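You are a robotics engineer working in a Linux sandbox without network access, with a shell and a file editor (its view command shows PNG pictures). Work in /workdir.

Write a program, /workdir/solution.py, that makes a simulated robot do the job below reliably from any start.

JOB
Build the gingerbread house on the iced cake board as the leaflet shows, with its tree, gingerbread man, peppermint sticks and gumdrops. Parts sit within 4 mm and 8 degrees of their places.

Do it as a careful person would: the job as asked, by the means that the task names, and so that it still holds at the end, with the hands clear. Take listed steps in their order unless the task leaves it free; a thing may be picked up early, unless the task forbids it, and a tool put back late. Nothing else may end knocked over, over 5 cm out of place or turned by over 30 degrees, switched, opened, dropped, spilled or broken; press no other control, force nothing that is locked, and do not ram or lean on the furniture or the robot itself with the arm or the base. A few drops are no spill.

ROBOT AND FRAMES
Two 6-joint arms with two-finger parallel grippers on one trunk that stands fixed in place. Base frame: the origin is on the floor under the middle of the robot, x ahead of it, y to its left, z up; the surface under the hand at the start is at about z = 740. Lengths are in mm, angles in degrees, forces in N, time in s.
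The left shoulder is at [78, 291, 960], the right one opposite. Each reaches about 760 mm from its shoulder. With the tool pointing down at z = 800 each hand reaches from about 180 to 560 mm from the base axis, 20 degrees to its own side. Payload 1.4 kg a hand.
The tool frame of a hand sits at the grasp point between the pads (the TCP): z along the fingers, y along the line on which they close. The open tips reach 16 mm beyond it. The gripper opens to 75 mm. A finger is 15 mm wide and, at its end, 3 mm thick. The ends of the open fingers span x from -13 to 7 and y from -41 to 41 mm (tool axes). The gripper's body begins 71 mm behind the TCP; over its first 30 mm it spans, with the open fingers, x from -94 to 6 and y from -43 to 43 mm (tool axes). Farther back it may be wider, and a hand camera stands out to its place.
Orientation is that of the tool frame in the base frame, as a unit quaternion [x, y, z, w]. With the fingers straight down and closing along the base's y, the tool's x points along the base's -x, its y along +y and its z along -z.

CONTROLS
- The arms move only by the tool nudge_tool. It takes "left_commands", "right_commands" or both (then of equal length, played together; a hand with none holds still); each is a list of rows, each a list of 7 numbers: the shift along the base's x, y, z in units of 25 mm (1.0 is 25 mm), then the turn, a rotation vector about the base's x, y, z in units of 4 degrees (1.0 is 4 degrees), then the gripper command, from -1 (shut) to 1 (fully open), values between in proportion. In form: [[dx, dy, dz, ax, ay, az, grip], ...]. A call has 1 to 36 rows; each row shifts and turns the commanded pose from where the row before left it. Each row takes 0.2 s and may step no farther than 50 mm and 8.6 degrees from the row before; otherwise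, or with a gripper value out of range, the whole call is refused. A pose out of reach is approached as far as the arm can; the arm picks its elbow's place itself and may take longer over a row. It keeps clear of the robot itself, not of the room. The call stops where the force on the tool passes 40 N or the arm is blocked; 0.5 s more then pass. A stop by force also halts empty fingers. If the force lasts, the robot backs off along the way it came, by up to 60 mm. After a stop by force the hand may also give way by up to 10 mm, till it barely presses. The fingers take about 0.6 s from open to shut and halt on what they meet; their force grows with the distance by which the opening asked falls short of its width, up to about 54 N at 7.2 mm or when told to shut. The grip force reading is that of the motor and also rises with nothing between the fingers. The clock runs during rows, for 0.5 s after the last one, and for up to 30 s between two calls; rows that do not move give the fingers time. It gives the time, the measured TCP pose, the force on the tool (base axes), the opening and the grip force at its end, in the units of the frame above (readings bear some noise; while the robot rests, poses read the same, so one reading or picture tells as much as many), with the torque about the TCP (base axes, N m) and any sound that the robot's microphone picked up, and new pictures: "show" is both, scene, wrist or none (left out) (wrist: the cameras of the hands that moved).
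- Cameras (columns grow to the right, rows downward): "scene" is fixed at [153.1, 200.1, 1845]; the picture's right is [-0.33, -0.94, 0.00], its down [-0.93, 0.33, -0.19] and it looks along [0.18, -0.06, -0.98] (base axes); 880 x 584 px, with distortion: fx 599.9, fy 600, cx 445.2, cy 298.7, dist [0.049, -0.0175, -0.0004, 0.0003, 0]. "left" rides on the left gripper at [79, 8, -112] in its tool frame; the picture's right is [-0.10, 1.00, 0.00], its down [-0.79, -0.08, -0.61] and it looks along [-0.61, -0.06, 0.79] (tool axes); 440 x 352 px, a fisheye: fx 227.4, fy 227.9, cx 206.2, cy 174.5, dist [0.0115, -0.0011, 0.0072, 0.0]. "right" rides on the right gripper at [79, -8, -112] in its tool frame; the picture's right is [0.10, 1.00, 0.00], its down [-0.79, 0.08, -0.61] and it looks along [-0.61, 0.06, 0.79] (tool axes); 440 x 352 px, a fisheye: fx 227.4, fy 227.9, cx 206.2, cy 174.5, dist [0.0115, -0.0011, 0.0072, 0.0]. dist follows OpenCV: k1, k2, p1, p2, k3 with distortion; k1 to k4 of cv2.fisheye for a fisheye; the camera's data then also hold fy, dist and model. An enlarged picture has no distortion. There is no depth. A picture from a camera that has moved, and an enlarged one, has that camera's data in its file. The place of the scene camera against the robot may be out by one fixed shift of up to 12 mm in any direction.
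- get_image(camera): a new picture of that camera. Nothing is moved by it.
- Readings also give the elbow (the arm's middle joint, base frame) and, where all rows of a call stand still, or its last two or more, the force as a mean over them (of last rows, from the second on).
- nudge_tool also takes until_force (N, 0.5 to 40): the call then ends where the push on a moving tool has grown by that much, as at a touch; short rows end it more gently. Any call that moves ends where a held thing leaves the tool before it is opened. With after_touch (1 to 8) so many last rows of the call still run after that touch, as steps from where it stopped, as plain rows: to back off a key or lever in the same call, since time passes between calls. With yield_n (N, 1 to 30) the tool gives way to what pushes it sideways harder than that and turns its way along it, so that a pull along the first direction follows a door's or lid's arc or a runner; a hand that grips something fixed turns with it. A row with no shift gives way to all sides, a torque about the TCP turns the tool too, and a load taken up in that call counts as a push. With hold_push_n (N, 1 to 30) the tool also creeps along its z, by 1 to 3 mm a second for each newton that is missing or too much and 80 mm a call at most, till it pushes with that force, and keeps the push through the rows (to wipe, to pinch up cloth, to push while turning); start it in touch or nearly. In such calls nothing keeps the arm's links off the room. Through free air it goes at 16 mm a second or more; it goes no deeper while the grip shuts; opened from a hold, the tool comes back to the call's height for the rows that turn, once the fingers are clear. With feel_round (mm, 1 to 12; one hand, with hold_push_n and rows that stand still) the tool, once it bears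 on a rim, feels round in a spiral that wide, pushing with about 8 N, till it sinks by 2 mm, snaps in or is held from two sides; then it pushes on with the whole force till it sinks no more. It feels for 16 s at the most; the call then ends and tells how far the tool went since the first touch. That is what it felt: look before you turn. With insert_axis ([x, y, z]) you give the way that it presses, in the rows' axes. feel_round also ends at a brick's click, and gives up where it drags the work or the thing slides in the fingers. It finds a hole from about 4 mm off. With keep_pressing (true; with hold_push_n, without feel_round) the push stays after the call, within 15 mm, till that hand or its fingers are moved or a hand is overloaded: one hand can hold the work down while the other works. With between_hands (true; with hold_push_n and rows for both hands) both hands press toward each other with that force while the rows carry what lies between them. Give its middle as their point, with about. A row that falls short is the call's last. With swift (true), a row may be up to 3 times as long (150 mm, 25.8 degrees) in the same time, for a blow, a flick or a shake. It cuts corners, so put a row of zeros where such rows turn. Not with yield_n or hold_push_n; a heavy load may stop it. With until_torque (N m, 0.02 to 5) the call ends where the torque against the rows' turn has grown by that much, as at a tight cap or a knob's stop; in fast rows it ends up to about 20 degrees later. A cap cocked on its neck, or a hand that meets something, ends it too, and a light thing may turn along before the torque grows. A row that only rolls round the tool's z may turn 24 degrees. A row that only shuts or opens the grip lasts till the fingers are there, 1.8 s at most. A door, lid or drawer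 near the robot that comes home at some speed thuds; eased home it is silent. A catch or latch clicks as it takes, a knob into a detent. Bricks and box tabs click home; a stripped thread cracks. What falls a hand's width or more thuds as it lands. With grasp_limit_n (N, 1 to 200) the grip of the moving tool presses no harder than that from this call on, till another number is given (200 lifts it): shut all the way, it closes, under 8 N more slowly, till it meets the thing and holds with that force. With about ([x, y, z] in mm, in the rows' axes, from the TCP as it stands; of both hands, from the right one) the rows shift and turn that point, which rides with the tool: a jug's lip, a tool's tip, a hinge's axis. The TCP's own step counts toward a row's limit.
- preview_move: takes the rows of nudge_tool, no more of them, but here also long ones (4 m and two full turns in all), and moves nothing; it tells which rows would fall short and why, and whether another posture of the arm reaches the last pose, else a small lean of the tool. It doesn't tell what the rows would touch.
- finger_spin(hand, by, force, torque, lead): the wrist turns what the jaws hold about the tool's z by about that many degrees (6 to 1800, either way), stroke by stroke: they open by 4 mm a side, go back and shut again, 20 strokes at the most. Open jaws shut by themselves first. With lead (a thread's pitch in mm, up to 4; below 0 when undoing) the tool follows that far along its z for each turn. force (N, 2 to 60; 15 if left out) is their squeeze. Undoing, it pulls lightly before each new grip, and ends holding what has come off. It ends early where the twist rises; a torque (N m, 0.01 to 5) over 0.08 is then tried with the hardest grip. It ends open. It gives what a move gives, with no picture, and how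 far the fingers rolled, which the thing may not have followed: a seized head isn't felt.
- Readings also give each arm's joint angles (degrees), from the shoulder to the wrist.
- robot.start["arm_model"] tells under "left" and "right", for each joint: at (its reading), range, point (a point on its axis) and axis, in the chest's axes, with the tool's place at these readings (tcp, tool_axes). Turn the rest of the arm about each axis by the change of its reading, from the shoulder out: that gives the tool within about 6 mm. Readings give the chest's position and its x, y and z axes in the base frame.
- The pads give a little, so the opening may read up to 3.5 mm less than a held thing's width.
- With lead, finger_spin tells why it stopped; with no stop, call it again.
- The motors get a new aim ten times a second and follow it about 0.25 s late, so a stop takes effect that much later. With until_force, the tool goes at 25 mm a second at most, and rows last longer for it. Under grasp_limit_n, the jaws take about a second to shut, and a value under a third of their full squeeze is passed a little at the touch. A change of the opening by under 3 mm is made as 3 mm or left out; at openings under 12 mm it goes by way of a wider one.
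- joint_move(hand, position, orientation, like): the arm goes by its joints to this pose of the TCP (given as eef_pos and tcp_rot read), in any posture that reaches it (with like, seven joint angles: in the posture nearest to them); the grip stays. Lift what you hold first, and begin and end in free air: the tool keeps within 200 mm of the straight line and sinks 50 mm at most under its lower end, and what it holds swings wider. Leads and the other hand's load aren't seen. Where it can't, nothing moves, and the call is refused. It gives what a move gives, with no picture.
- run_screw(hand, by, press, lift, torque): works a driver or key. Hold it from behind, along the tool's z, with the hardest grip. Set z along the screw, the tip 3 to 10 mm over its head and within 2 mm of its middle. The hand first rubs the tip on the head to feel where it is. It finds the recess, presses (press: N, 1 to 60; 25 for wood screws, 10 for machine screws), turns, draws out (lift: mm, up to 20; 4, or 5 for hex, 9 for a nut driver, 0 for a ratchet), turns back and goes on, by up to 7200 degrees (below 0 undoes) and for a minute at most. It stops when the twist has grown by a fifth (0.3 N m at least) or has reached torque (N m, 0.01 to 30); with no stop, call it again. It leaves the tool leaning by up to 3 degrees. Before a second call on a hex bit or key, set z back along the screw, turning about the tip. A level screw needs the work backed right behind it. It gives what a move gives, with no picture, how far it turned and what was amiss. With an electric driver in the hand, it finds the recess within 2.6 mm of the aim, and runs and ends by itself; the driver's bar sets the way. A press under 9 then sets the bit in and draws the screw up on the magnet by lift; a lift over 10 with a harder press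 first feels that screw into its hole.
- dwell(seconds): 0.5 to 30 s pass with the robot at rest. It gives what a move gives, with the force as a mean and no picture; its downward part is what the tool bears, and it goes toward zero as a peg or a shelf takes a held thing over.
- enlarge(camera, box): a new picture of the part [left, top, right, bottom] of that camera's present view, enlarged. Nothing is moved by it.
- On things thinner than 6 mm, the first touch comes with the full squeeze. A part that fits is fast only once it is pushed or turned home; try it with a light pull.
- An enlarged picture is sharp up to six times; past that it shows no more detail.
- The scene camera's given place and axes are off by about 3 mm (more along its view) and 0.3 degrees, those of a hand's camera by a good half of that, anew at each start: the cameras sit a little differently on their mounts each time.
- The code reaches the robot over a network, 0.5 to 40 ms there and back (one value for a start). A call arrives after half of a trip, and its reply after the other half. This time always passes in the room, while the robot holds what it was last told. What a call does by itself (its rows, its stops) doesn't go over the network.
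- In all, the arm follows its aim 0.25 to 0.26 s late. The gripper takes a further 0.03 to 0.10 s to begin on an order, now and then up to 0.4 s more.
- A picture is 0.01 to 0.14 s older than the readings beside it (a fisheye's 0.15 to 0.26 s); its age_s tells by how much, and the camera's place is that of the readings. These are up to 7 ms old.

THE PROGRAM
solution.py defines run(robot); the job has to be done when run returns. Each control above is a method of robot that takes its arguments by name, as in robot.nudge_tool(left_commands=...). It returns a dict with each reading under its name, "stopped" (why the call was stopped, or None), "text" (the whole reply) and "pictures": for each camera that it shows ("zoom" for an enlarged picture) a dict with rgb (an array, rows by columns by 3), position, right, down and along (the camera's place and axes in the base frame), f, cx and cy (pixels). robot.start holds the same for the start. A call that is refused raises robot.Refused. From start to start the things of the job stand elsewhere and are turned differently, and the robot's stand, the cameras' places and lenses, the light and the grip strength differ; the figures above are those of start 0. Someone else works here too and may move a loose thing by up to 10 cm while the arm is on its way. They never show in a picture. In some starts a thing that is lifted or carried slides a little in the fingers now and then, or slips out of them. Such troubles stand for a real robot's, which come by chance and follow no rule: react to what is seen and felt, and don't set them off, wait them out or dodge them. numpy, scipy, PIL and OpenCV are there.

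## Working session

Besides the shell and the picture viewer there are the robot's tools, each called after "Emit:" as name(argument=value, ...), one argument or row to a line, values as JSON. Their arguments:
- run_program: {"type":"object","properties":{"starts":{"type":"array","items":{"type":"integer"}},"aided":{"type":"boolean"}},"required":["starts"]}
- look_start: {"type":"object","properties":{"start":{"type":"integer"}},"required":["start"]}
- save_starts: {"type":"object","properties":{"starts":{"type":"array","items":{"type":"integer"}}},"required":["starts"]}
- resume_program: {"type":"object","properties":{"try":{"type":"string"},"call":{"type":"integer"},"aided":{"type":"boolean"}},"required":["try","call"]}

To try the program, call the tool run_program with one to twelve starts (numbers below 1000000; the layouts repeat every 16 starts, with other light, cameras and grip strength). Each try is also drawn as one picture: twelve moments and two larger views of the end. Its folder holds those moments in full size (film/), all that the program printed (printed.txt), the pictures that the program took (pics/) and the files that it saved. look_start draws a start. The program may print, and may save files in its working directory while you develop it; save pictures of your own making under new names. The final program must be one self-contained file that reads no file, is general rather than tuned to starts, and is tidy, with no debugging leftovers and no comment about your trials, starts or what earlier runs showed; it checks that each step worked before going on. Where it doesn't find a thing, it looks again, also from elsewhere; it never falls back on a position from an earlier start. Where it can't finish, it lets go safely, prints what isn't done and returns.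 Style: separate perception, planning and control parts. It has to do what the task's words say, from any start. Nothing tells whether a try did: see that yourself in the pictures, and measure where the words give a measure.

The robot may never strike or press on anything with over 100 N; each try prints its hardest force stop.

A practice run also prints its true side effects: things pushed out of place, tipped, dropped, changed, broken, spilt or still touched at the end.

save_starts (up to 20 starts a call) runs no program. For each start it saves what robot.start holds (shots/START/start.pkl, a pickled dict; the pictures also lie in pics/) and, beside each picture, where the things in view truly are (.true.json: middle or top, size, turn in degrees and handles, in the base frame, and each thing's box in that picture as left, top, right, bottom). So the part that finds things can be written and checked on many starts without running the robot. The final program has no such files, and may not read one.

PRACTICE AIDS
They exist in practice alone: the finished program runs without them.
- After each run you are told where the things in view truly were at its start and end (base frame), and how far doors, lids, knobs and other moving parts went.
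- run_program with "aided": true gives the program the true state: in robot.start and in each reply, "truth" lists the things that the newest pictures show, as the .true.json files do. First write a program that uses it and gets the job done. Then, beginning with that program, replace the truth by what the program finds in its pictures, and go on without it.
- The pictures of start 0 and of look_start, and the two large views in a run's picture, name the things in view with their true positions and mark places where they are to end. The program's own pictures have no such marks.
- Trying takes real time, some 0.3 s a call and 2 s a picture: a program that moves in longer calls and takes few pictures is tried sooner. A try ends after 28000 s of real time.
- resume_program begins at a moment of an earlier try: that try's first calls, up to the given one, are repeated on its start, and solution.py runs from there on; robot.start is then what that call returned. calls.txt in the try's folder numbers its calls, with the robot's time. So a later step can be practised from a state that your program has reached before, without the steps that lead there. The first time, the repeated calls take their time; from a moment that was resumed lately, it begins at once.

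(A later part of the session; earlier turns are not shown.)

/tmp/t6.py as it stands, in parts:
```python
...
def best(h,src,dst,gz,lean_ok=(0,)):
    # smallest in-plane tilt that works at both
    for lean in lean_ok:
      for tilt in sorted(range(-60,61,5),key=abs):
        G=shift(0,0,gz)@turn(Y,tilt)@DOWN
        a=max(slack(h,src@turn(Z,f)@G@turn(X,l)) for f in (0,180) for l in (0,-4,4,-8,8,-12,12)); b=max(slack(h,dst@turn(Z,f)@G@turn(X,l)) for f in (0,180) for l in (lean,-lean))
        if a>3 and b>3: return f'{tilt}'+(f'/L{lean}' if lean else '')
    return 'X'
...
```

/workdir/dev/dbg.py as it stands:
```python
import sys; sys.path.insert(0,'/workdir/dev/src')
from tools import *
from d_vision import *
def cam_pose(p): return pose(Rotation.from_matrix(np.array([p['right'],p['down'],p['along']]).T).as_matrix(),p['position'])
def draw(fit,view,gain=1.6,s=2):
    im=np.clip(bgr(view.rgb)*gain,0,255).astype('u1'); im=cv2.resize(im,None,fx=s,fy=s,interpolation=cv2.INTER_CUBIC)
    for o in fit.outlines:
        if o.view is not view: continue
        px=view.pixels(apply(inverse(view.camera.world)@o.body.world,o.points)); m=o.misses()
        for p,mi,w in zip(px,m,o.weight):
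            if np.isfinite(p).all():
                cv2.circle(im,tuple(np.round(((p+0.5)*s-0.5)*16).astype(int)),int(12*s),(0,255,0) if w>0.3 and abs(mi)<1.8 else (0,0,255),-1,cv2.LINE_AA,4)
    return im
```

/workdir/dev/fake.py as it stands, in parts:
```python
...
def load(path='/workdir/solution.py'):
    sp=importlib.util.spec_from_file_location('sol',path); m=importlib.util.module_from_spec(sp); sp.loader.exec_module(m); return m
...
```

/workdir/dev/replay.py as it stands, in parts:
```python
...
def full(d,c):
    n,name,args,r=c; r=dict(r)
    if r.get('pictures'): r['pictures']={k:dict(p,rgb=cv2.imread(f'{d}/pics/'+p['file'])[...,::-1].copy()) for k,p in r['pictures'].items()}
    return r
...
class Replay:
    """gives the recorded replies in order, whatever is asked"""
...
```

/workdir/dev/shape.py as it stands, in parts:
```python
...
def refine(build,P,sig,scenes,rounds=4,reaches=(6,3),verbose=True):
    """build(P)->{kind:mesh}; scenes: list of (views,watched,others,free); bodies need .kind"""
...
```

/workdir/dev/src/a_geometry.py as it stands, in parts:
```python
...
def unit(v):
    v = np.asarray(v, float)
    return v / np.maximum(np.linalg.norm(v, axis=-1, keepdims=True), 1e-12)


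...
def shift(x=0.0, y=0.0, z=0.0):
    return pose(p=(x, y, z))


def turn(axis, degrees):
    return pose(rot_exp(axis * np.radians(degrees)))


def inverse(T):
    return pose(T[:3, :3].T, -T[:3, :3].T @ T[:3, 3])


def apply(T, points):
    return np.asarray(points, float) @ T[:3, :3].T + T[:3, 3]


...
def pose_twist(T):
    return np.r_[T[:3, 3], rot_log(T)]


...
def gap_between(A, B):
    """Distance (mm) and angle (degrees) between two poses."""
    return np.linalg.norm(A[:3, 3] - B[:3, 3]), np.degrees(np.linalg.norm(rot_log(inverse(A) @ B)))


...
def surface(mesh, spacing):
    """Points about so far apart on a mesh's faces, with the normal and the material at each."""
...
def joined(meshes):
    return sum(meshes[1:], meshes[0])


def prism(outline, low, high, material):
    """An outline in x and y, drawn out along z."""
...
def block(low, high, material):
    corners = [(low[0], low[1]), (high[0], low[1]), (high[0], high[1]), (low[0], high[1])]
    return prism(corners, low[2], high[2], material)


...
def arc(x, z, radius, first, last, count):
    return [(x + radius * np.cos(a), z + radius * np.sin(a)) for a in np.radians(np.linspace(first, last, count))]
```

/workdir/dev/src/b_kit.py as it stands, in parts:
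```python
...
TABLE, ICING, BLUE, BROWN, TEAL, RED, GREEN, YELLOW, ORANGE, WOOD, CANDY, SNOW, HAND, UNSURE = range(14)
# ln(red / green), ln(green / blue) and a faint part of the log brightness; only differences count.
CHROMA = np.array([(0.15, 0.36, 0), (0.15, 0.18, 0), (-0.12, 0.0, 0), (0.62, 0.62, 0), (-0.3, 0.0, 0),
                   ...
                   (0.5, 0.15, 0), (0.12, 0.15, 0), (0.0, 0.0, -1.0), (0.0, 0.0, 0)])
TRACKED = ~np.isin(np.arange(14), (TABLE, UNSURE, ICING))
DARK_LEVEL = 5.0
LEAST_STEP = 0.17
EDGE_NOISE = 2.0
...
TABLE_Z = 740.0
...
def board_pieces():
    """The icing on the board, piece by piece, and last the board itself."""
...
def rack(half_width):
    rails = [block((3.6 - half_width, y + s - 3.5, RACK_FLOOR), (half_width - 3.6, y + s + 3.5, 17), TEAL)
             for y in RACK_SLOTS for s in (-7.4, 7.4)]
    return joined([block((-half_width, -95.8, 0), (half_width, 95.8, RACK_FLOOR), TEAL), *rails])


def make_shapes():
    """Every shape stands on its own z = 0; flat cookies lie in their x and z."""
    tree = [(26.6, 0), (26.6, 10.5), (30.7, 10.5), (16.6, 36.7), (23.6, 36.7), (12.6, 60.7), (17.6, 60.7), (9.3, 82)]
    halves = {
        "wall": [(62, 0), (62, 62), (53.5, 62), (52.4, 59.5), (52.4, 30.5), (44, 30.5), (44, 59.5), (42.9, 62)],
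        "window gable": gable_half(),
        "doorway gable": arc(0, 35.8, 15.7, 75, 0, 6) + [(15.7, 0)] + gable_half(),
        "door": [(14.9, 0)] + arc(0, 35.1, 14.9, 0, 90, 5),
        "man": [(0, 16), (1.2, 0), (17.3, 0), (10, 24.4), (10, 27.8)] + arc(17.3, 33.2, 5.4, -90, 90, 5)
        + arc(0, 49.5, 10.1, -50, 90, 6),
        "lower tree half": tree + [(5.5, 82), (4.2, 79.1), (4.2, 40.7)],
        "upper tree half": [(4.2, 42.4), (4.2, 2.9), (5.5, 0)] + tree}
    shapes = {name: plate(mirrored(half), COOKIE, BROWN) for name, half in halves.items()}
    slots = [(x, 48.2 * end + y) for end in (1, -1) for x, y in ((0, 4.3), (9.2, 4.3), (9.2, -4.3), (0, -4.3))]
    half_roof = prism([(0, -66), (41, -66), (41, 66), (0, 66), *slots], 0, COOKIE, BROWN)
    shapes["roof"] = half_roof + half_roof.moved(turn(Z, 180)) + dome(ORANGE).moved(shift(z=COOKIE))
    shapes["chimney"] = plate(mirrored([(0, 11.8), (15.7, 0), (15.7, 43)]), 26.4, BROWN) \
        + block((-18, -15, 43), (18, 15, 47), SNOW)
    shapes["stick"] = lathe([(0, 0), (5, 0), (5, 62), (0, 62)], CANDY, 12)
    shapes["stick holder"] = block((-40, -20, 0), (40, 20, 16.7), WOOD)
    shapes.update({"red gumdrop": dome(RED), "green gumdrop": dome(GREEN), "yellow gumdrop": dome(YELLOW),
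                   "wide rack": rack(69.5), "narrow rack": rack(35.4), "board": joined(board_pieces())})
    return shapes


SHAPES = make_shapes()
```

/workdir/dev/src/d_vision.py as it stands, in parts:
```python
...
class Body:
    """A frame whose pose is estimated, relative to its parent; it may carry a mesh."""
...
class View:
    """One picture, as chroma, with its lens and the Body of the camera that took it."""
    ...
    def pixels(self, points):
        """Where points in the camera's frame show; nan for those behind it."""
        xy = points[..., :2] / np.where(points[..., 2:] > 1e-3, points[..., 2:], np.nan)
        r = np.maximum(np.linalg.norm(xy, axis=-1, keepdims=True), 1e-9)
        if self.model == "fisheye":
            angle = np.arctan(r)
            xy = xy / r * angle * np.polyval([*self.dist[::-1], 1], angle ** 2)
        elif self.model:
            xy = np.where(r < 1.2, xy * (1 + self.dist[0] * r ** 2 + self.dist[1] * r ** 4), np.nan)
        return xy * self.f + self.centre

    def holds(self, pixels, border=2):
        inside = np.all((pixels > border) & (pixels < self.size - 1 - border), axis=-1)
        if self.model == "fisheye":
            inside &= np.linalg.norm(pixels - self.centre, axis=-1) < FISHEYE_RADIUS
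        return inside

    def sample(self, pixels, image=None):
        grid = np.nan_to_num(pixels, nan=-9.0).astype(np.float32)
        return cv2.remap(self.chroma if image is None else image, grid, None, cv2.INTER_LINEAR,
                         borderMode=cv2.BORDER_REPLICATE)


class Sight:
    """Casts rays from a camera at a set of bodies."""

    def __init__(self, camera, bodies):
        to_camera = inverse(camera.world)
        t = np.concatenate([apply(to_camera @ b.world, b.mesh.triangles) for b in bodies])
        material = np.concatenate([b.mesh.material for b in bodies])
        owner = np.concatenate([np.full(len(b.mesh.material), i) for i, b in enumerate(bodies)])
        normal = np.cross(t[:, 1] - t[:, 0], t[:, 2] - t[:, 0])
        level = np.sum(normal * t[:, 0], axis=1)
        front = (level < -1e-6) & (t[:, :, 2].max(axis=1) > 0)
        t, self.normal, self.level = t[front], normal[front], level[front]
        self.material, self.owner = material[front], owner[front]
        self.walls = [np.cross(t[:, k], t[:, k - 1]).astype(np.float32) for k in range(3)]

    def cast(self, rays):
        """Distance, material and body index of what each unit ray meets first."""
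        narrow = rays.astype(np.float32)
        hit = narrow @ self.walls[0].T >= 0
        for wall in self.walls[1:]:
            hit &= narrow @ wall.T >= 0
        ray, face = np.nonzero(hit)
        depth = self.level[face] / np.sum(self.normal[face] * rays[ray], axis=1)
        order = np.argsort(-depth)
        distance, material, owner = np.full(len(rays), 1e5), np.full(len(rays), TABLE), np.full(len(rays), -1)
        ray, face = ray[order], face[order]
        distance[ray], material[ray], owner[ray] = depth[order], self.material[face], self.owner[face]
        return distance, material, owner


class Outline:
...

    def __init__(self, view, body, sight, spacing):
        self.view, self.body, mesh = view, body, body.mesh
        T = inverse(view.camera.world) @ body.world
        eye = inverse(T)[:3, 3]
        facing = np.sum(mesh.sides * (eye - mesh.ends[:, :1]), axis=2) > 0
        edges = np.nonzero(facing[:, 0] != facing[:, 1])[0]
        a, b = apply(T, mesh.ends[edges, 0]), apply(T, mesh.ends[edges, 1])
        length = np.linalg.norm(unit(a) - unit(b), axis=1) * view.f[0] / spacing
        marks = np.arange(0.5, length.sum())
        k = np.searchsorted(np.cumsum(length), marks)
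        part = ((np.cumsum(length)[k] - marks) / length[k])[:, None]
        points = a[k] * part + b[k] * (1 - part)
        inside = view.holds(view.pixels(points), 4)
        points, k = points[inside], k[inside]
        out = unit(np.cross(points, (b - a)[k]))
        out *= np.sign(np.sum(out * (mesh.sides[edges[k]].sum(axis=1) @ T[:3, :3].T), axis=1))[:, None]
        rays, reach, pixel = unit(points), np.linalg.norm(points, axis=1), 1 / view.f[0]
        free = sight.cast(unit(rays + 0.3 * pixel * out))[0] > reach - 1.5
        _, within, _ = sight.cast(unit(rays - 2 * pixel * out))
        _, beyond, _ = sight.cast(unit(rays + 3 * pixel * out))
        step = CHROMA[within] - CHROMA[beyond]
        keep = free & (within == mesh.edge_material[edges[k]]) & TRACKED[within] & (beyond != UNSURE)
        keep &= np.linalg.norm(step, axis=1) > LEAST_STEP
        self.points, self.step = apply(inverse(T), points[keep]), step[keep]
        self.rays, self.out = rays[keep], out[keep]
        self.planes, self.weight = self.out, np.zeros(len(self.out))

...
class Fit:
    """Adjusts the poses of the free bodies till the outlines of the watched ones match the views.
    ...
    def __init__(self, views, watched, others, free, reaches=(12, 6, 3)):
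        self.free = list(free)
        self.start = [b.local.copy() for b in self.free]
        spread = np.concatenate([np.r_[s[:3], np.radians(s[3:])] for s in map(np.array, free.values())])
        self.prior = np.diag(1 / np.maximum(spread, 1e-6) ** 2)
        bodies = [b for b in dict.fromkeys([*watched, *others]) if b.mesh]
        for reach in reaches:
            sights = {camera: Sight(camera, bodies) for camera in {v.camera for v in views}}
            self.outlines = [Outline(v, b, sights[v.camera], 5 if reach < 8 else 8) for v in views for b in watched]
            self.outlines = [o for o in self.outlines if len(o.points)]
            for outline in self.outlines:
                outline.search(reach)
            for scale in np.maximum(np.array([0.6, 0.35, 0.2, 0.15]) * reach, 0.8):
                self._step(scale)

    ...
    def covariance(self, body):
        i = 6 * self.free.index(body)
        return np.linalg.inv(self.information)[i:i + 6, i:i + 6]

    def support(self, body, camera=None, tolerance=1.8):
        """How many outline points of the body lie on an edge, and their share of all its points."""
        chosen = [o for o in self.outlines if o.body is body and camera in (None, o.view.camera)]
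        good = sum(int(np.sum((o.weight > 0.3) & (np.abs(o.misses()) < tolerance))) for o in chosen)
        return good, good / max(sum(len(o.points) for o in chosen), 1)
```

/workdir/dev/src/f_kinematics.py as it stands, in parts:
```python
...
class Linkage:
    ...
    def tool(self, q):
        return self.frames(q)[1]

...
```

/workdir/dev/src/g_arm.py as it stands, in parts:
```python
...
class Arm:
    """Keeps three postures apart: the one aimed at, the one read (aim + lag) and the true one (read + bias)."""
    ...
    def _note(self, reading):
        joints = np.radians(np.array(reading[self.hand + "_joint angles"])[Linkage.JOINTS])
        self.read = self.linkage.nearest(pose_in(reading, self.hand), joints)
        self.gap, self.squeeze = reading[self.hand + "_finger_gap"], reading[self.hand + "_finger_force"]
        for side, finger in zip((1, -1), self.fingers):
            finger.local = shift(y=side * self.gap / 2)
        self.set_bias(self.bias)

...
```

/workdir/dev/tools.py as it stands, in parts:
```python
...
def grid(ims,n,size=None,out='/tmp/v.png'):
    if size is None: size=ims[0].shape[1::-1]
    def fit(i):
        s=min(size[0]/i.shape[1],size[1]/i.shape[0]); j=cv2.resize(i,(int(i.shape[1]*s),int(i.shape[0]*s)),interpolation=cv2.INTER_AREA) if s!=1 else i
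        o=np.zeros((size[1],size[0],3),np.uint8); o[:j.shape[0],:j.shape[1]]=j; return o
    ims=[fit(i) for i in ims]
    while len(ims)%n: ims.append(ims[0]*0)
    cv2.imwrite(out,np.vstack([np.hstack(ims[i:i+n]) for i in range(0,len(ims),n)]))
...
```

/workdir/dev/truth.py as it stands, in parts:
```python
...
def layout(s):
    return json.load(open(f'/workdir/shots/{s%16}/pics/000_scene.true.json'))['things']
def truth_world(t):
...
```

```bash
cd /workdir/dev; python - <<'E'
import re
s=open('src/b_kit.py').read()
a=s.index('# ln(red'); b=s.index('TRACKED')
s=s[:a]+'''# Colours as ln(red / green) and ln(green / blue), less those of the table; only the hand counts as dark.
CHROMA = np.array([(0, 0, 0), (-0.03, -0.08, 0), (-0.24, -0.27, 0), (0.40, 0.29, 0), (-0.38, -0.22, 0),
                   (0.93, -0.06, 0), (-0.66, 0.5, 0), (0.13, 0.88, 0), (0.66, 0.76, 0), (0.12, 0.12, 0),
                   (0.25, -0.13, 0), (-0.03, -0.08, 0), (-0.07, -0.16, -1.1), (0, 0, 0)])
'''+s[b:]
s=s.replace('(40, 20, 16.7)','(40, 20, 16)').replace('rack(69.5)','rack(69.8)').replace('rack(35.4)','rack(35.7)').replace('95.8','95.9').replace('LEAST_STEP = 0.17','LEAST_STEP = 0.15')
open('src/b_kit.py','w').write(s)
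s=open('src/d_vision.py').read()
s=s.replace('''class Sight:''','''    def ray(self, pixels):
        """The inverse of pixels, as unit rays."""
        xy = (pixels - self.centre) / self.f
        if self.model != "fisheye":
            return unit(np.concatenate([xy, np.ones_like(xy[..., :1])], axis=-1))
        angle = np.linalg.norm(xy, axis=-1, keepdims=True)
        angle /= np.polyval([*self.dist[::-1], 1], angle ** 2)
        return np.concatenate([unit(xy) * np.sin(angle), np.cos(angle)], axis=-1)


class Sight:''').replace("BORDER_REPLICATE)\n\n\n    def ray","BORDER_REPLICATE)\n\n    def ray")
s=s.replace('''        elif self.model:
            xy = np.where(r < 1.2, xy * (1 + self.dist[0] * r ** 2 + self.dist[1] * r ** 4), np.nan)
''','')
open('src/d_vision.py','w').write(s)
E
cat > src/e_search.py <<'E'
from d_vision import *

# ======================================================================================
# Perception: finding things on the table by their colours
# ======================================================================================

WORK_AREA = np.array([(165, -600), (730, 640)])
CELL, LAYER = 4.0, 8.0


class Snapshot:
    """A view, fixed in the world, that tells how well each pixel suits each material."""

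    def __init__(self, view, tint, hand_parts):
        self.view, self.to_camera = view, inverse(view.camera.world)
        coarse = np.stack(np.meshgrid(*(np.arange(2, n, 4.0) for n in view.size)), axis=-1)
        owner = Sight(view.camera, hand_parts).cast(view.ray(coarse.reshape(-1, 2)))[2]
        free = cv2.erode(np.float32(owner < 0).reshape(coarse.shape[:2]), np.ones((3, 3)))
        self.free = cv2.resize(free, tuple(map(int, view.size)), interpolation=cv2.INTER_NEAREST)
        self.colour = view.chroma[..., :2] - tint

    def sample(self, points):
        """The colour at each point of the world, and whether it is in sight."""
        pixels = self.view.pixels(apply(self.to_camera, points))
        return self.view.sample(pixels, self.colour), self.view.holds(pixels) * self.view.sample(pixels, self.free)


def table_tint(snapshots):
    """The commonest colour on the near part of the table."""
    points = np.stack(np.meshgrid(np.arange(240, 480, 6.0), np.arange(-480, 560, 6.0), TABLE_Z), axis=-1)[:, :, 0]
    colours = np.vstack([colour[seen > 0.5] for colour, seen in (s.sample(points) for s in snapshots)])
    tint = np.median(colours, axis=0)
    for reach in (0.1, 0.06, 0.04):
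        tint = np.median(colours[np.linalg.norm(colours - tint, axis=1) < reach], axis=0)
    return tint


def likeness(colour, material):
    """From 0 to 1: how well colours suit a material, also where it is blurred into the table."""
    if material == TABLE:
        return np.exp(-np.sum((colour - CHROMA[ICING, :2] / 3) ** 2, axis=-1) / (2 * 0.09 ** 2))
    own = CHROMA[material, :2]
    along, across = colour @ own / (own @ own), colour @ own[::-1].dot(np.diag([1, -1])) / (own @ own)
    width = 0.3 * np.clip(along, 0.5, 1.5)
    return np.clip(1.6 * along - 0.5, 0, 1) * np.clip(2.2 - 0.8 * along, 0, 1) * np.exp(-0.5 * (across / width) ** 2)


@lru_cache(maxsize=None)
def colour_marks(mesh):
    """For each material, points of a shape that show it from above; for TABLE, points just round the shape."""
    points, normals, materials = surface(mesh, 4.0)
    low, high = points.min(axis=0), points.max(axis=0)
    above = Sight(Body("above", shift(z=2000) @ turn(X, 180)), [Body("shape", np.eye(4), mesh)])
    rays = (points + 0.3 * normals) * (1, -1, -1) + (0, 0, 2000)
    shown = (normals[:, 2] > -0.3) & (above.cast(unit(rays))[0] > np.linalg.norm(rays, axis=1) - 8)
    rim = surface(block(low - 7, high + 7, TABLE), 6.0)[0]
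    marks = {TABLE: np.c_[rim[rim[:, 2] < low[2] - 6, :2], np.full(np.sum(rim[:, 2] < low[2] - 6), low[2])]}
    marks[TABLE] = marks[TABLE][np.any((marks[TABLE] < low - 6) | (marks[TABLE] > high + 6), axis=1)]
    marks.update({m: points[shown & (materials == m)] for m in np.unique(materials[shown]) if m != CANDY})
    return {m: p[np.random.default_rng(0).permutation(len(p))[:48]] for m, p in marks.items()}


class ColourField:
    """What a set of snapshots shows over an area of the table, layer by layer."""

    def __init__(self, snapshots, area=WORK_AREA, margin=180):
        self.snapshots, self.pad = snapshots, int(margin / CELL)
        self.x, self.y = (np.arange(a - self.pad * CELL, b + self.pad * CELL, CELL) for a, b in np.transpose(area))
        self.layers, self.maps = {}, {}

    def map(self, material, layer):
        """Summed likeness and the count of views, cell by cell, at one height."""
        if layer not in self.layers:
            points = np.stack(np.broadcast_arrays(self.x[:, None], self.y, TABLE_Z + layer * LAYER), axis=-1)
            self.layers[layer] = [snapshot.sample(points) for snapshot in self.snapshots]
        if (material, layer) not in self.maps:
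            sums = sum(np.dstack([likeness(colour, material) * seen, seen]) for colour, seen in self.layers[layer])
            self.maps[material, layer] = cv2.GaussianBlur(np.float32(sums), (0, 0), 0.8)
        return self.maps[material, layer]

    def candidates(self, mesh, height, yaws, count):
        """The best (score, pose) pairs for a shape that stands upright at that height."""
        shape = len(self.x) - 2 * self.pad, len(self.y) - 2 * self.pad
        scores = []
        for yaw in yaws:
            product_of_shares = 1.0
            for material, points in colour_marks(mesh).items():
                placed = apply(shift(z=height - TABLE_Z) @ turn(Z, yaw), points) / (CELL, CELL, LAYER)
                sums = np.zeros(shape + (2,), np.float32)
                for i, j, layer in np.round(placed + (self.pad, self.pad, 0)).astype(int):
                    sums += self.map(material, layer)[i:i + shape[0], j:j + shape[1]]
                product_of_shares *= sums[..., 0] / np.maximum(sums[..., 1], 0.6 * len(points)) + 0.03
            scores.append(product_of_shares ** (1 / len(colour_marks(mesh))))
        scores, found = np.array(scores), []
        for _ in range(count):
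            k, i, j = np.unravel_index(scores.argmax(), scores.shape)
            found.append((float(scores[k, i, j]), shift(self.x[i + self.pad], self.y[j + self.pad], height) @ turn(Z, yaws[k])))
            alike = np.abs((np.array(yaws) - yaws[k] + 180) % 360 - 180) < 25
            scores[alike, max(i - 5, 0):i + 6, max(j - 5, 0):j + 6] = 0
        return found
E
sed -i '1s/.*/from e_search import */' src/f_kinematics.py
cat > /tmp/a.py <<'E'
from replay import *
from truth import *
from g_arm import *
import time
np.set_printoptions(suppress=True,precision=2,linewidth=200)
for run in (1,4,6,7,10,13):
    R=Replay(f'010_start{run}'); B=truth_world(layout(run)); arms={h:Arm(R,h) for h in ('left','right')}
    S={h:[] for h in arms}
    for i,c in enumerate(R.c[:51]):
        if c[1]=='nudge_tool':
            for a in arms.values(): a._note(c[3])
        if c[1]=='get_image':
            a=arms[c[2]['camera']]; V=[View(list(full(R.d,R.c[i+k])['pictures'].values())[0],a.camera) for k in range(3)]
            S[a.hand].append([Snapshot(v,0,[a.tool]+a.fingers) for v in V])
    for h in arms:
        t=table_tint([s[0] for s in S[h]]); out=[]; t0=time.time()
        for s in S[h]:
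            for x in s: x.colour-=t
        for k in (1,2,4):
            F=ColourField(S[h][k][1:],np.array([(270,-120),(640,220)]))
            c=F.candidates(SHAPES['board'],752,np.arange(0,360,5),2)
            out.append(f'{c[0][0]:.2f}/{c[1][0]:.2f} {np.round(gap_between(c[0][1],B["board"].world))}')
        print(run,h,t,out,round(time.time()-t0,1))
E
time ./py /tmp/a.py
```

```text
1 left [0.13 0.24] ['0.21/0.17 [19.  0.]', '0.19/0.17 [27.  0.]', '0.17/0.16 [18.  5.]'] 1.1
1 right [0.2  0.28] ['0.17/0.17 [33.  0.]', '0.17/0.16 [ 93. 175.]', '0.16/0.15 [28.  0.]'] 0.7
4 left [0.06 0.2 ] ['0.17/0.16 [ 19. 104.]', '0.17/0.17 [33. 79.]', '0.17/0.16 [ 13. 104.]'] 0.6
4 right [0.09 0.19] ['0.17/0.17 [ 51. 109.]', '0.17/0.17 [ 19. 109.]', '0.17/0.17 [24. 94.]'] 0.6
6 left [0.1 0.2] ['0.15/0.14 [9. 2.]', '0.15/0.14 [13.  2.]', '0.15/0.14 [94.  3.]'] 0.7
6 right [0.17 0.24] ['0.14/0.14 [117.  47.]', '0.16/0.15 [138.   7.]', '0.09/0.09 [332.  17.]'] 0.7
7 left [0.12 0.2 ] ['0.16/0.14 [50.  1.]', '0.14/0.13 [43.  1.]', '0.11/0.10 [40. 79.]'] 0.6
7 right [0.09 0.18] ['0.14/0.14 [55.  4.]', '0.15/0.14 [32.  4.]', '0.10/0.10 [304.  11.]'] 0.6
10 left [0.1  0.21] ['0.18/0.17 [ 32. 146.]', '0.18/0.18 [ 54. 151.]', '0.18/0.18 [ 38. 146.]'] 0.6
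10 right [0.1  0.19] ['0.18/0.18 [ 50. 156.]', '0.18/0.18 [ 86. 141.]', '0.16/0.16 [ 66. 161.]'] 0.6
13 left [0.15 0.24] ['0.15/0.15 [124.  53.]', '0.15/0.15 [90. 43.]', '0.14/0.14 [ 21. 178.]'] 0.6
13 right [0.14 0.23] ['0.17/0.16 [ 80. 168.]', '0.15/0.15 [31.  2.]', '0.16/0.15 [ 93. 173.]'] 0.6
real	0m13.207s
user	0m12.867s
sys	0m0.302s
```

```bash
cd /workdir/dev; cat > /tmp/b.py <<'E'
from replay import *
from truth import *
from g_arm import *
np.set_printoptions(suppress=True,precision=2,linewidth=200)
run=10
R=Replay(f'010_start{run}'); B=truth_world(layout(run)); arms={h:Arm(R,h) for h in ('left','right')}
S=[]
for i,c in enumerate(R.c[:10]):
    if c[1]=='nudge_tool':
        for a in arms.values(): a._note(c[3])
    if c[1]=='get_image':
        a=arms[c[2]['camera']]; V=[View(list(full(R.d,R.c[i+k])['pictures'].values())[0],a.camera) for k in range(3)]
        S.append([Snapshot(v,np.array([.1,.21]),[a.tool]+a.fingers) for v in V])
s=S[1][1]
print({m:len(p) for m,p in colour_marks(SHAPES['board']).items()})
grid([bgr(s.view.rgb)]+[cv2.cvtColor((255*likeness(s.colour,m)*s.free).astype('u1'),cv2.COLOR_GRAY2BGR) for m in (TABLE,ICING,BLUE,RED,GREEN,YELLOW,BROWN)],4,(380,344))
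E
./py /tmp/b.py
```

```text
{0: 48, np.int64(1): 48, np.int64(2): 48, np.int64(5): 48, np.int64(6): 48, np.int64(7): 48}
```

View /tmp/v.png

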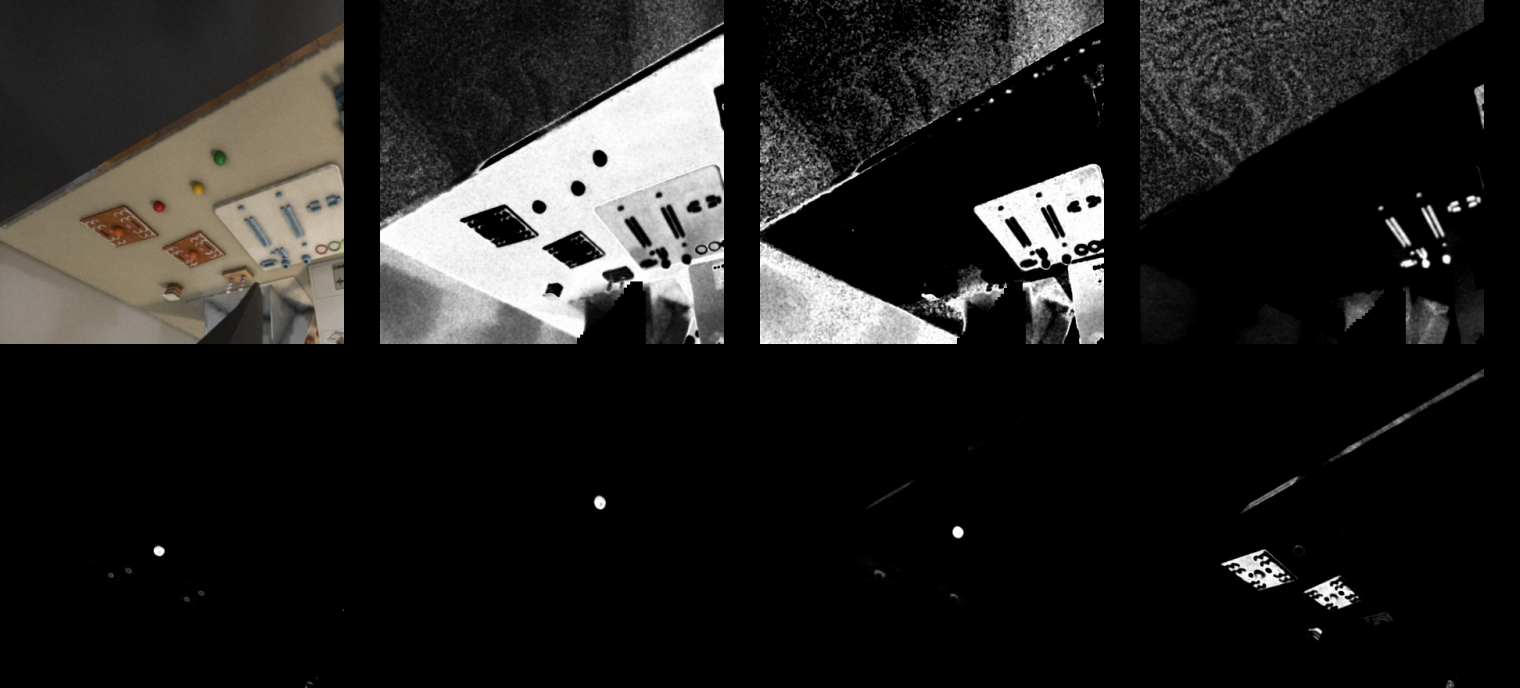

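```bash
cd /workdir/dev; python - <<'E'
s=open('src/e_search.py').read()
a=s.index('def likeness'); b=s.index('class ColourField')
s=s[:a]+'''def likeness(colour, material):
    """From 0 to 1: how well colours suit a material."""
    own = CHROMA[material, :2]
    along, across = colour @ own / (own @ own), colour @ (own[1], -own[0]) / (own @ own)
    width = 0.3 * np.clip(along, 0.5, 1.5)
    return np.clip(2 * along - 0.5, 0, 1) * np.clip(2.2 - 0.8 * along, 0, 1) * np.exp(-0.5 * (across / width) ** 2)


@lru_cache(maxsize=None)
def colour_marks(mesh):
    """(material, points) for each colour that a shape shows from above, the chief one first; and points round it."""
    points, normals, materials = surface(mesh, 4.0)
    above = Sight(Body("above", shift(z=2000) @ turn(X, 180)), [Body("shape", np.eye(4), mesh)])
    rays = (points + 0.3 * normals) * (1, -1, -1) + (0, 0, 2000)
    shown = (normals[:, 2] > -0.3) & (above.cast(unit(rays))[0] > np.linalg.norm(rays, axis=1) - 45)
    low, high = points.min(axis=0) - 8, points.max(axis=0) + 8
    corners = np.array([(x, y, low[2] + 8) for x, y in (low[:2], (high[0], low[1]), high[:2], (low[0], high[1]))])
    around = np.linspace(corners, np.roll(corners, 1, axis=0), 10, endpoint=False).reshape(-1, 3)
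    shares = np.bincount(materials[shown]) / shown.sum()
    order = np.random.default_rng(0).permutation(len(points))
    return [(m, points[order][(shown & (materials == m))[order]][:56])
            for m in np.argsort(-shares) if shares[m] > 0.04], around


'''+s[b:]
a=s.index('    def candidates'); b=s.index('        scores, found =')
s=s[:a]+'''    def _share(self, material, points):
        """For a shape's origin at each cell: the mean likeness at its points."""
        rows, columns = len(self.x) - 2 * self.pad, len(self.y) - 2 * self.pad
        sums = np.zeros((rows, columns, 2), np.float32)
        for i, j, layer in np.round(points / (CELL, CELL, LAYER) + (self.pad, self.pad, 0)).astype(int):
            sums += self._map(material, layer)[i:i + rows, j:j + columns]
        return sums[..., 0] / np.maximum(sums[..., 1], 0.6 * len(points))

    def candidates(self, mesh, height, yaws, count):
        """The best (score, pose) pairs for a shape that stands upright at that height."""
        marks, around = colour_marks(mesh)
        scores = []
        for yaw in yaws:
            T = shift(z=height - TABLE_Z) @ turn(Z, yaw)
            inside = np.prod([self._share(material, apply(T, points)) + 0.02 for material, points in marks], axis=0)
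            scores.append(inside ** (1 / len(marks)) * (1 - self._share(marks[0][0], apply(T, around))))
'''+s[b:]
s=s.replace('def map(self','def _map(self')
open('src/e_search.py','w').write(s)
E
sed -i 's/S\[h\]\[k\]\[1:\]/S[h][k][:1]/' /tmp/a.py; time ./py /tmp/a.py
```

```text
Traceback (most recent call last):
  File "/tmp/a.py", line 21, in <module>
    c=F.candidates(SHAPES['board'],752,np.arange(0,360,5),2)
  File "/workdir/dev/src/e_search.py", line 95, in candidates
    scores.append(inside ** (1 / len(marks)) * (1 - self._share(marks[0][0], apply(T, around))))
                                                    ~~~~~~~~~~~^^^^^^^^^^^^^^^^^^^^^^^^^^^^^^^
  File "/workdir/dev/src/e_search.py", line 85, in _share
    sums += self._map(material, layer)[i:i + rows, j:j + columns]
ValueError: operands could not be broadcast together with shapes (93,85,2) (92,85,2) (93,85,2) 

real	0m2.232s
user	0m2.001s
sys	0m0.241s
```

```bash
cd /workdir/dev; sed -i 's/margin=180/margin=190/' src/e_search.py; time ./py /tmp/a.py
```

```text
1 left [0.13 0.24] ['0.36/0.34 [19.  0.]', '0.37/0.36 [77. 90.]', '0.43/0.39 [21.  0.]'] 1.0
1 right [0.2  0.28] ['0.43/0.35 [30.  0.]', '0.39/0.36 [33.  5.]', '0.43/0.36 [31.  0.]'] 0.5
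4 left [0.06 0.2 ] ['0.45/0.36 [20.  4.]', '0.40/0.34 [22.  1.]', '0.49/0.38 [13.  4.]'] 0.4
4 right [0.09 0.19] ['0.36/0.32 [20.  1.]', '0.33/0.33 [ 58. 121.]', '0.45/0.38 [11.  1.]'] 0.5
6 left [0.1 0.2] ['0.49/0.40 [11.  2.]', '0.47/0.39 [10.  2.]', '0.53/0.41 [24.  7.]'] 0.4
6 right [0.17 0.24] ['0.37/0.34 [40.  8.]', '0.42/0.35 [13.  8.]', '0.40/0.37 [66. 87.]'] 0.5
7 left [0.12 0.2 ] ['0.46/0.45 [30.  6.]', '0.50/0.43 [35.  1.]', '0.43/0.40 [56.  4.]'] 0.4
7 right [0.09 0.18] ['0.40/0.37 [102.  86.]', '0.37/0.36 [94. 81.]', '0.42/0.41 [ 34. 169.]'] 0.5
10 left [0.1  0.21] ['0.56/0.41 [18.  1.]', '0.50/0.38 [18.  4.]', '0.57/0.45 [17.  4.]'] 0.4
10 right [0.1  0.19] ['0.39/0.35 [26.  1.]', '0.43/0.37 [20.  4.]', '0.32/0.32 [ 82. 171.]'] 0.3
13 left [0.15 0.24] ['0.51/0.42 [25.  2.]', '0.51/0.40 [22.  3.]', '0.58/0.46 [19.  2.]'] 0.4
13 right [0.14 0.23] ['0.45/0.38 [21.  2.]', '0.45/0.39 [18.  2.]', '0.37/0.34 [70. 77.]'] 0.3
real	0m11.279s
user	0m11.054s
sys	0m0.288s
```

```bash
cd /workdir/dev; cat > /tmp/b.py <<'E'
from replay import *
from truth import *
from g_arm import *
import time
np.set_printoptions(suppress=True,precision=2,linewidth=200)
res={}
for run in (1,4,6,7,10,13):
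    R=Replay(f'010_start{run}'); B=truth_world(layout(run)); arms={h:Arm(R,h) for h in ('left','right')}; Tb=B['board'].local.copy(); board=B['board']
    S={h:[] for h in arms}; obs=[]; tint={}; t0=time.time(); fing={h:[] for h in arms}
    for i,c in enumerate(R.c[:106]):
        if c[1]=='nudge_tool':
            for a in arms.values(): a._note(c[3])
        if c[1]=='get_image':
            a=arms[c[2]['camera']]; h=a.hand; V=[View(list(full(R.d,R.c[i+k])['pictures'].values())[0],a.camera) for k in range(2)]; H=[a.tool]+a.fingers
            if i<50: S[h].append(Snapshot(V[0],0,H)); continue
            if h not in tint: tint[h]=table_tint(S[h])
            F=ColourField([Snapshot(V[0],tint[h],H)],Tb[:2,3]+[(-70,-70),(70,70)])
            T0=a.tool.local.copy(); best=[]
            for sc,T in F.candidates(board.mesh,752,np.arange(0,360,4),3):
                a.tool.local=T0.copy(); board.local=T
                f=Fit(V[:1],[board],H,{a.tool:(15,15,15,4,4,4)},(10,7,5,3)); best.append((f.support(board),a.tool.local,T))
            sups=[round(b[0][1],2) for b in best]
            _,a.tool.local,board.local=max(best,key=lambda b:b[0][1])
            f=Fit(V,[board],H,{a.tool:(15,15,15,4,4,4)},(6,4,3))
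            obs.append(dict(h=h,read=a.read.copy(),rel=inverse(board.local)@a.tool.local,sup=f.support(board),cov=f.covariance(a.tool),sups=sups,err=gap_between(board.local,Tb)))
            fing[h].append(V[1])
    for h,a in arms.items():
        out=[]; N=a.camera.local.copy()
        for vs in (fing[h][:3],fing[h][3:6],fing[h][6:],fing[h]):
            a.camera.local=N.copy(); f=Fit(vs,a.fingers,[a.tool],{a.camera:(1.5,1.5,1.5,.05,.05,.05)},(10,5,3)); out.append(pose_twist(inverse(N)@a.camera.local)[:3])
        print('  hand-eye',h,np.array(out).ravel(),f.support(a.fingers[0]))
        for o in obs:
            if o['h']==h: o['rel2']=o['rel']@N@inverse(a.camera.local)
    print(run,round(time.time()-t0),[(o['sups'],round(o['sup'][1],2),round(o['err'][1])) for o in obs if o['sup'][1]<0.8 or o['sups'][0]<max(o['sups'])-.1 or o['err'][1]>15])
    res[run]=(obs,{h:a.linkage for h,a in arms.items()},Tb)
pickle.dump(res,open('calib2.pkl','wb'))
E
time ./py /tmp/b.py
```

```text
  hand-eye left [-1.97  0.45  4.3  -1.98  0.43  4.21 -1.96  0.42  4.25 -1.97  0.31  4.67] (376, 0.8888888888888888)
  hand-eye right [ 0.95  2.01 -0.01  0.94  2.02 -0.05  0.91  2.03 -0.03  0.93  2.06 -0.11] (287, 0.7972222222222223)
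1 7 [([0.14, 0.89, 0.13], 0.95, 4), ([0.11, 0.06, 0.94], 0.98, 0), ([0.13, 0.9, 0.11], 0.95, 0), ([0.08, 0.1, 0.07], 0.11, 88), ([0.36, 0.08, 0.15], 0.45, 12)]
  hand-eye left [ 1.01  1.04 -0.35  1.04  1.02 -0.29  1.01  1.02 -0.22  1.02  1.05 -0.34] (349, 0.8078703703703703)
  hand-eye right [ 1.03 -0.7   0.28  1.04 -0.72  0.32  1.04 -0.66  0.24  1.03 -0.71  0.32] (243, 0.7297297297297297)
4 6 [([0.09, 0.06, 0.48], 0.67, 1), ([0.08, 0.88, 0.26], 0.93, 1), ([0.14, 0.15, 0.92], 0.96, 7), ([0.16, 0.64, 0.19], 0.88, 1), ([0.11, 0.09, 0.07], 0.11, 103), ([0.05, 0.51, 0.15], 0.68, 3)]
  hand-eye left [ 0.41 -0.54 -1.12  0.36 -0.76 -0.67  0.4  -0.53 -1.16  0.4  -0.56 -1.14] (333, 0.8043478260869565)
  hand-eye right [-2.04  1.84  1.65 -2.08  1.78  1.68 -2.07  1.85  1.62 -2.07  1.81  1.72] (303, 0.8859649122807017)
6 6 [([0.09, 0.12, 0.1], 0.1, 101), ([0.11, 0.12, 0.63], 0.87, 9), ([0.12, 0.63, 0.14], 0.86, 1), ([0.07, 0.09, 0.1], 0.11, 117)]
  hand-eye left [ 0.02  0.05 -2.53  0.02  0.05 -2.51 -0.02 -0.08 -2.26  0.01  0.08 -2.66] (350, 0.8641975308641975)
  hand-eye right [ 1.92  0.67 -1.36  1.94  0.55 -1.16  1.94  0.66 -1.34  1.94  0.67 -1.44] (313, 0.8917378917378918)
7 5 [([0.13, 0.11, 0.07], 0.1, 110), ([0.15, 0.86, 0.12], 0.93, 2), ([0.11, 0.22, 0.14], 0.22, 2), ([0.08, 0.23, 0.07], 0.25, 2), ([0.1, 0.19, 0.12], 0.2, 170), ([0.11, 0.1, 0.08], 0.1, 102), ([0.09, 0.27, 0.1], 0.24, 174), ([0.19, 0.15, 0.79], 0.92, 6)]
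  hand-eye left [ 1.19  1.16 -3.42  1.22  1.07 -3.25  1.19  1.13 -3.3   1.21  1.25 -3.69] (370, 0.8747044917257684)
  hand-eye right [-0.17 -1.   -2.16 -0.15 -0.98 -2.22 -0.14 -0.95 -2.26 -0.16 -0.93 -2.35] (304, 0.8888888888888888)
10 5 [([0.11, 0.71, 0.12], 0.9, 3)]
  hand-eye left [ 1.29  0.26 -1.89  1.3   0.3  -1.84  1.25  0.11 -1.59  1.29  0.29 -1.97] (353, 0.8716049382716049)
  hand-eye right [1.19 1.44 0.65 1.17 1.47 0.57 1.2  1.52 0.45 1.18 1.49 0.52] (262, 0.7660818713450293)
13 6 []
real	0m35.426s
user	0m35.110s
sys	0m0.257s
```

```bash
cd /workdir/dev; python - <<'E'
s=open('src/b_kit.py').read()
s=s.replace("(TABLE, UNSURE, ICING)","(TABLE, UNSURE)").replace("LEAST_STEP = 0.15","LEAST_STEP, LEAST_COARSE_STEP = 0.15, 0.07")
open('src/b_kit.py','w').write(s)
s=open('src/d_vision.py').read()
s=s.replace("def __init__(self, view, body, sight, spacing):","def __init__(self, view, body, sight, coarse):").replace("view.f[0] / spacing","view.f[0] / (7 if coarse else 5)")
s=s.replace("> LEAST_STEP","> (LEAST_COARSE_STEP if coarse else LEAST_STEP)").replace("5 if reach < 8 else 8","reach > 6")
open('src/d_vision.py','w').write(s)
E
cat > /tmp/c.py <<'E'
from replay import *
from truth import *
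from g_arm import *
from shape import refine
import d_vision; d_vision.LEAST_STEP=0.07
res=pickle.load(open('calib2.pkl','rb')); scenes=[]
P=dict(x0=-135,x1=135,y0=-105,y1=105,r=14,t=12)
ice=board_pieces()[:-1]
def build(P):
    r=P['r']; c=[p for (x,y),a in zip(((P['x1']-r,P['y1']-r),(P['x0']+r,P['y1']-r),(P['x0']+r,P['y0']+r),(P['x1']-r,P['y0']+r)),(0,90,180,270)) for p in arc(x,y,r,a,a+90,4)]
    return {'board':joined(ice+[prism(c,-P['t'],0,ICING)])}
M=build(P)
for run in (1,10,13):
    R=Replay(f'010_start{run}'); obs=iter(res[run][0])
    for i,c in enumerate(R.c[:106]):
        if c[1]=='get_image' and i>50:
            o=next(obs)
            if o['sup'][1]<0.85 or len(scenes)>=(run+11)*1.5: continue
            a=Arm(R,o['h']); a.tool.local=o['rel']; b=Body('b',np.eye(4),M['board']); b.kind='board'
            scenes.append(([View(list(full(R.d,R.c[i+1])['pictures'].values())[0],a.camera)],[b],[a.tool]+a.fingers,{a.tool:(5,5,5,2,2,2)}))
P,fits=refine(build,P,{'*':4},scenes,4,(8,4))
grid([draw(fits[i],scenes[i][0][0],1.4,1) for i in (0,3,10,15,22,30)],3)
E
time ./py /tmp/c.py
```

```text
0 median miss 0.379 16052 step 2.82
1 median miss 0.326 16342 step 0.9
2 median miss 0.304 16384 step 0.22
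3 median miss 0.299 16354 step 0.13
x0=-131.53 x1=137.64 y0=-102.61 y1=107.11 r=13.55(±0.5) t=8.67(±0.3)
real	0m11.793s
user	0m11.068s
sys	0m0.724s
```

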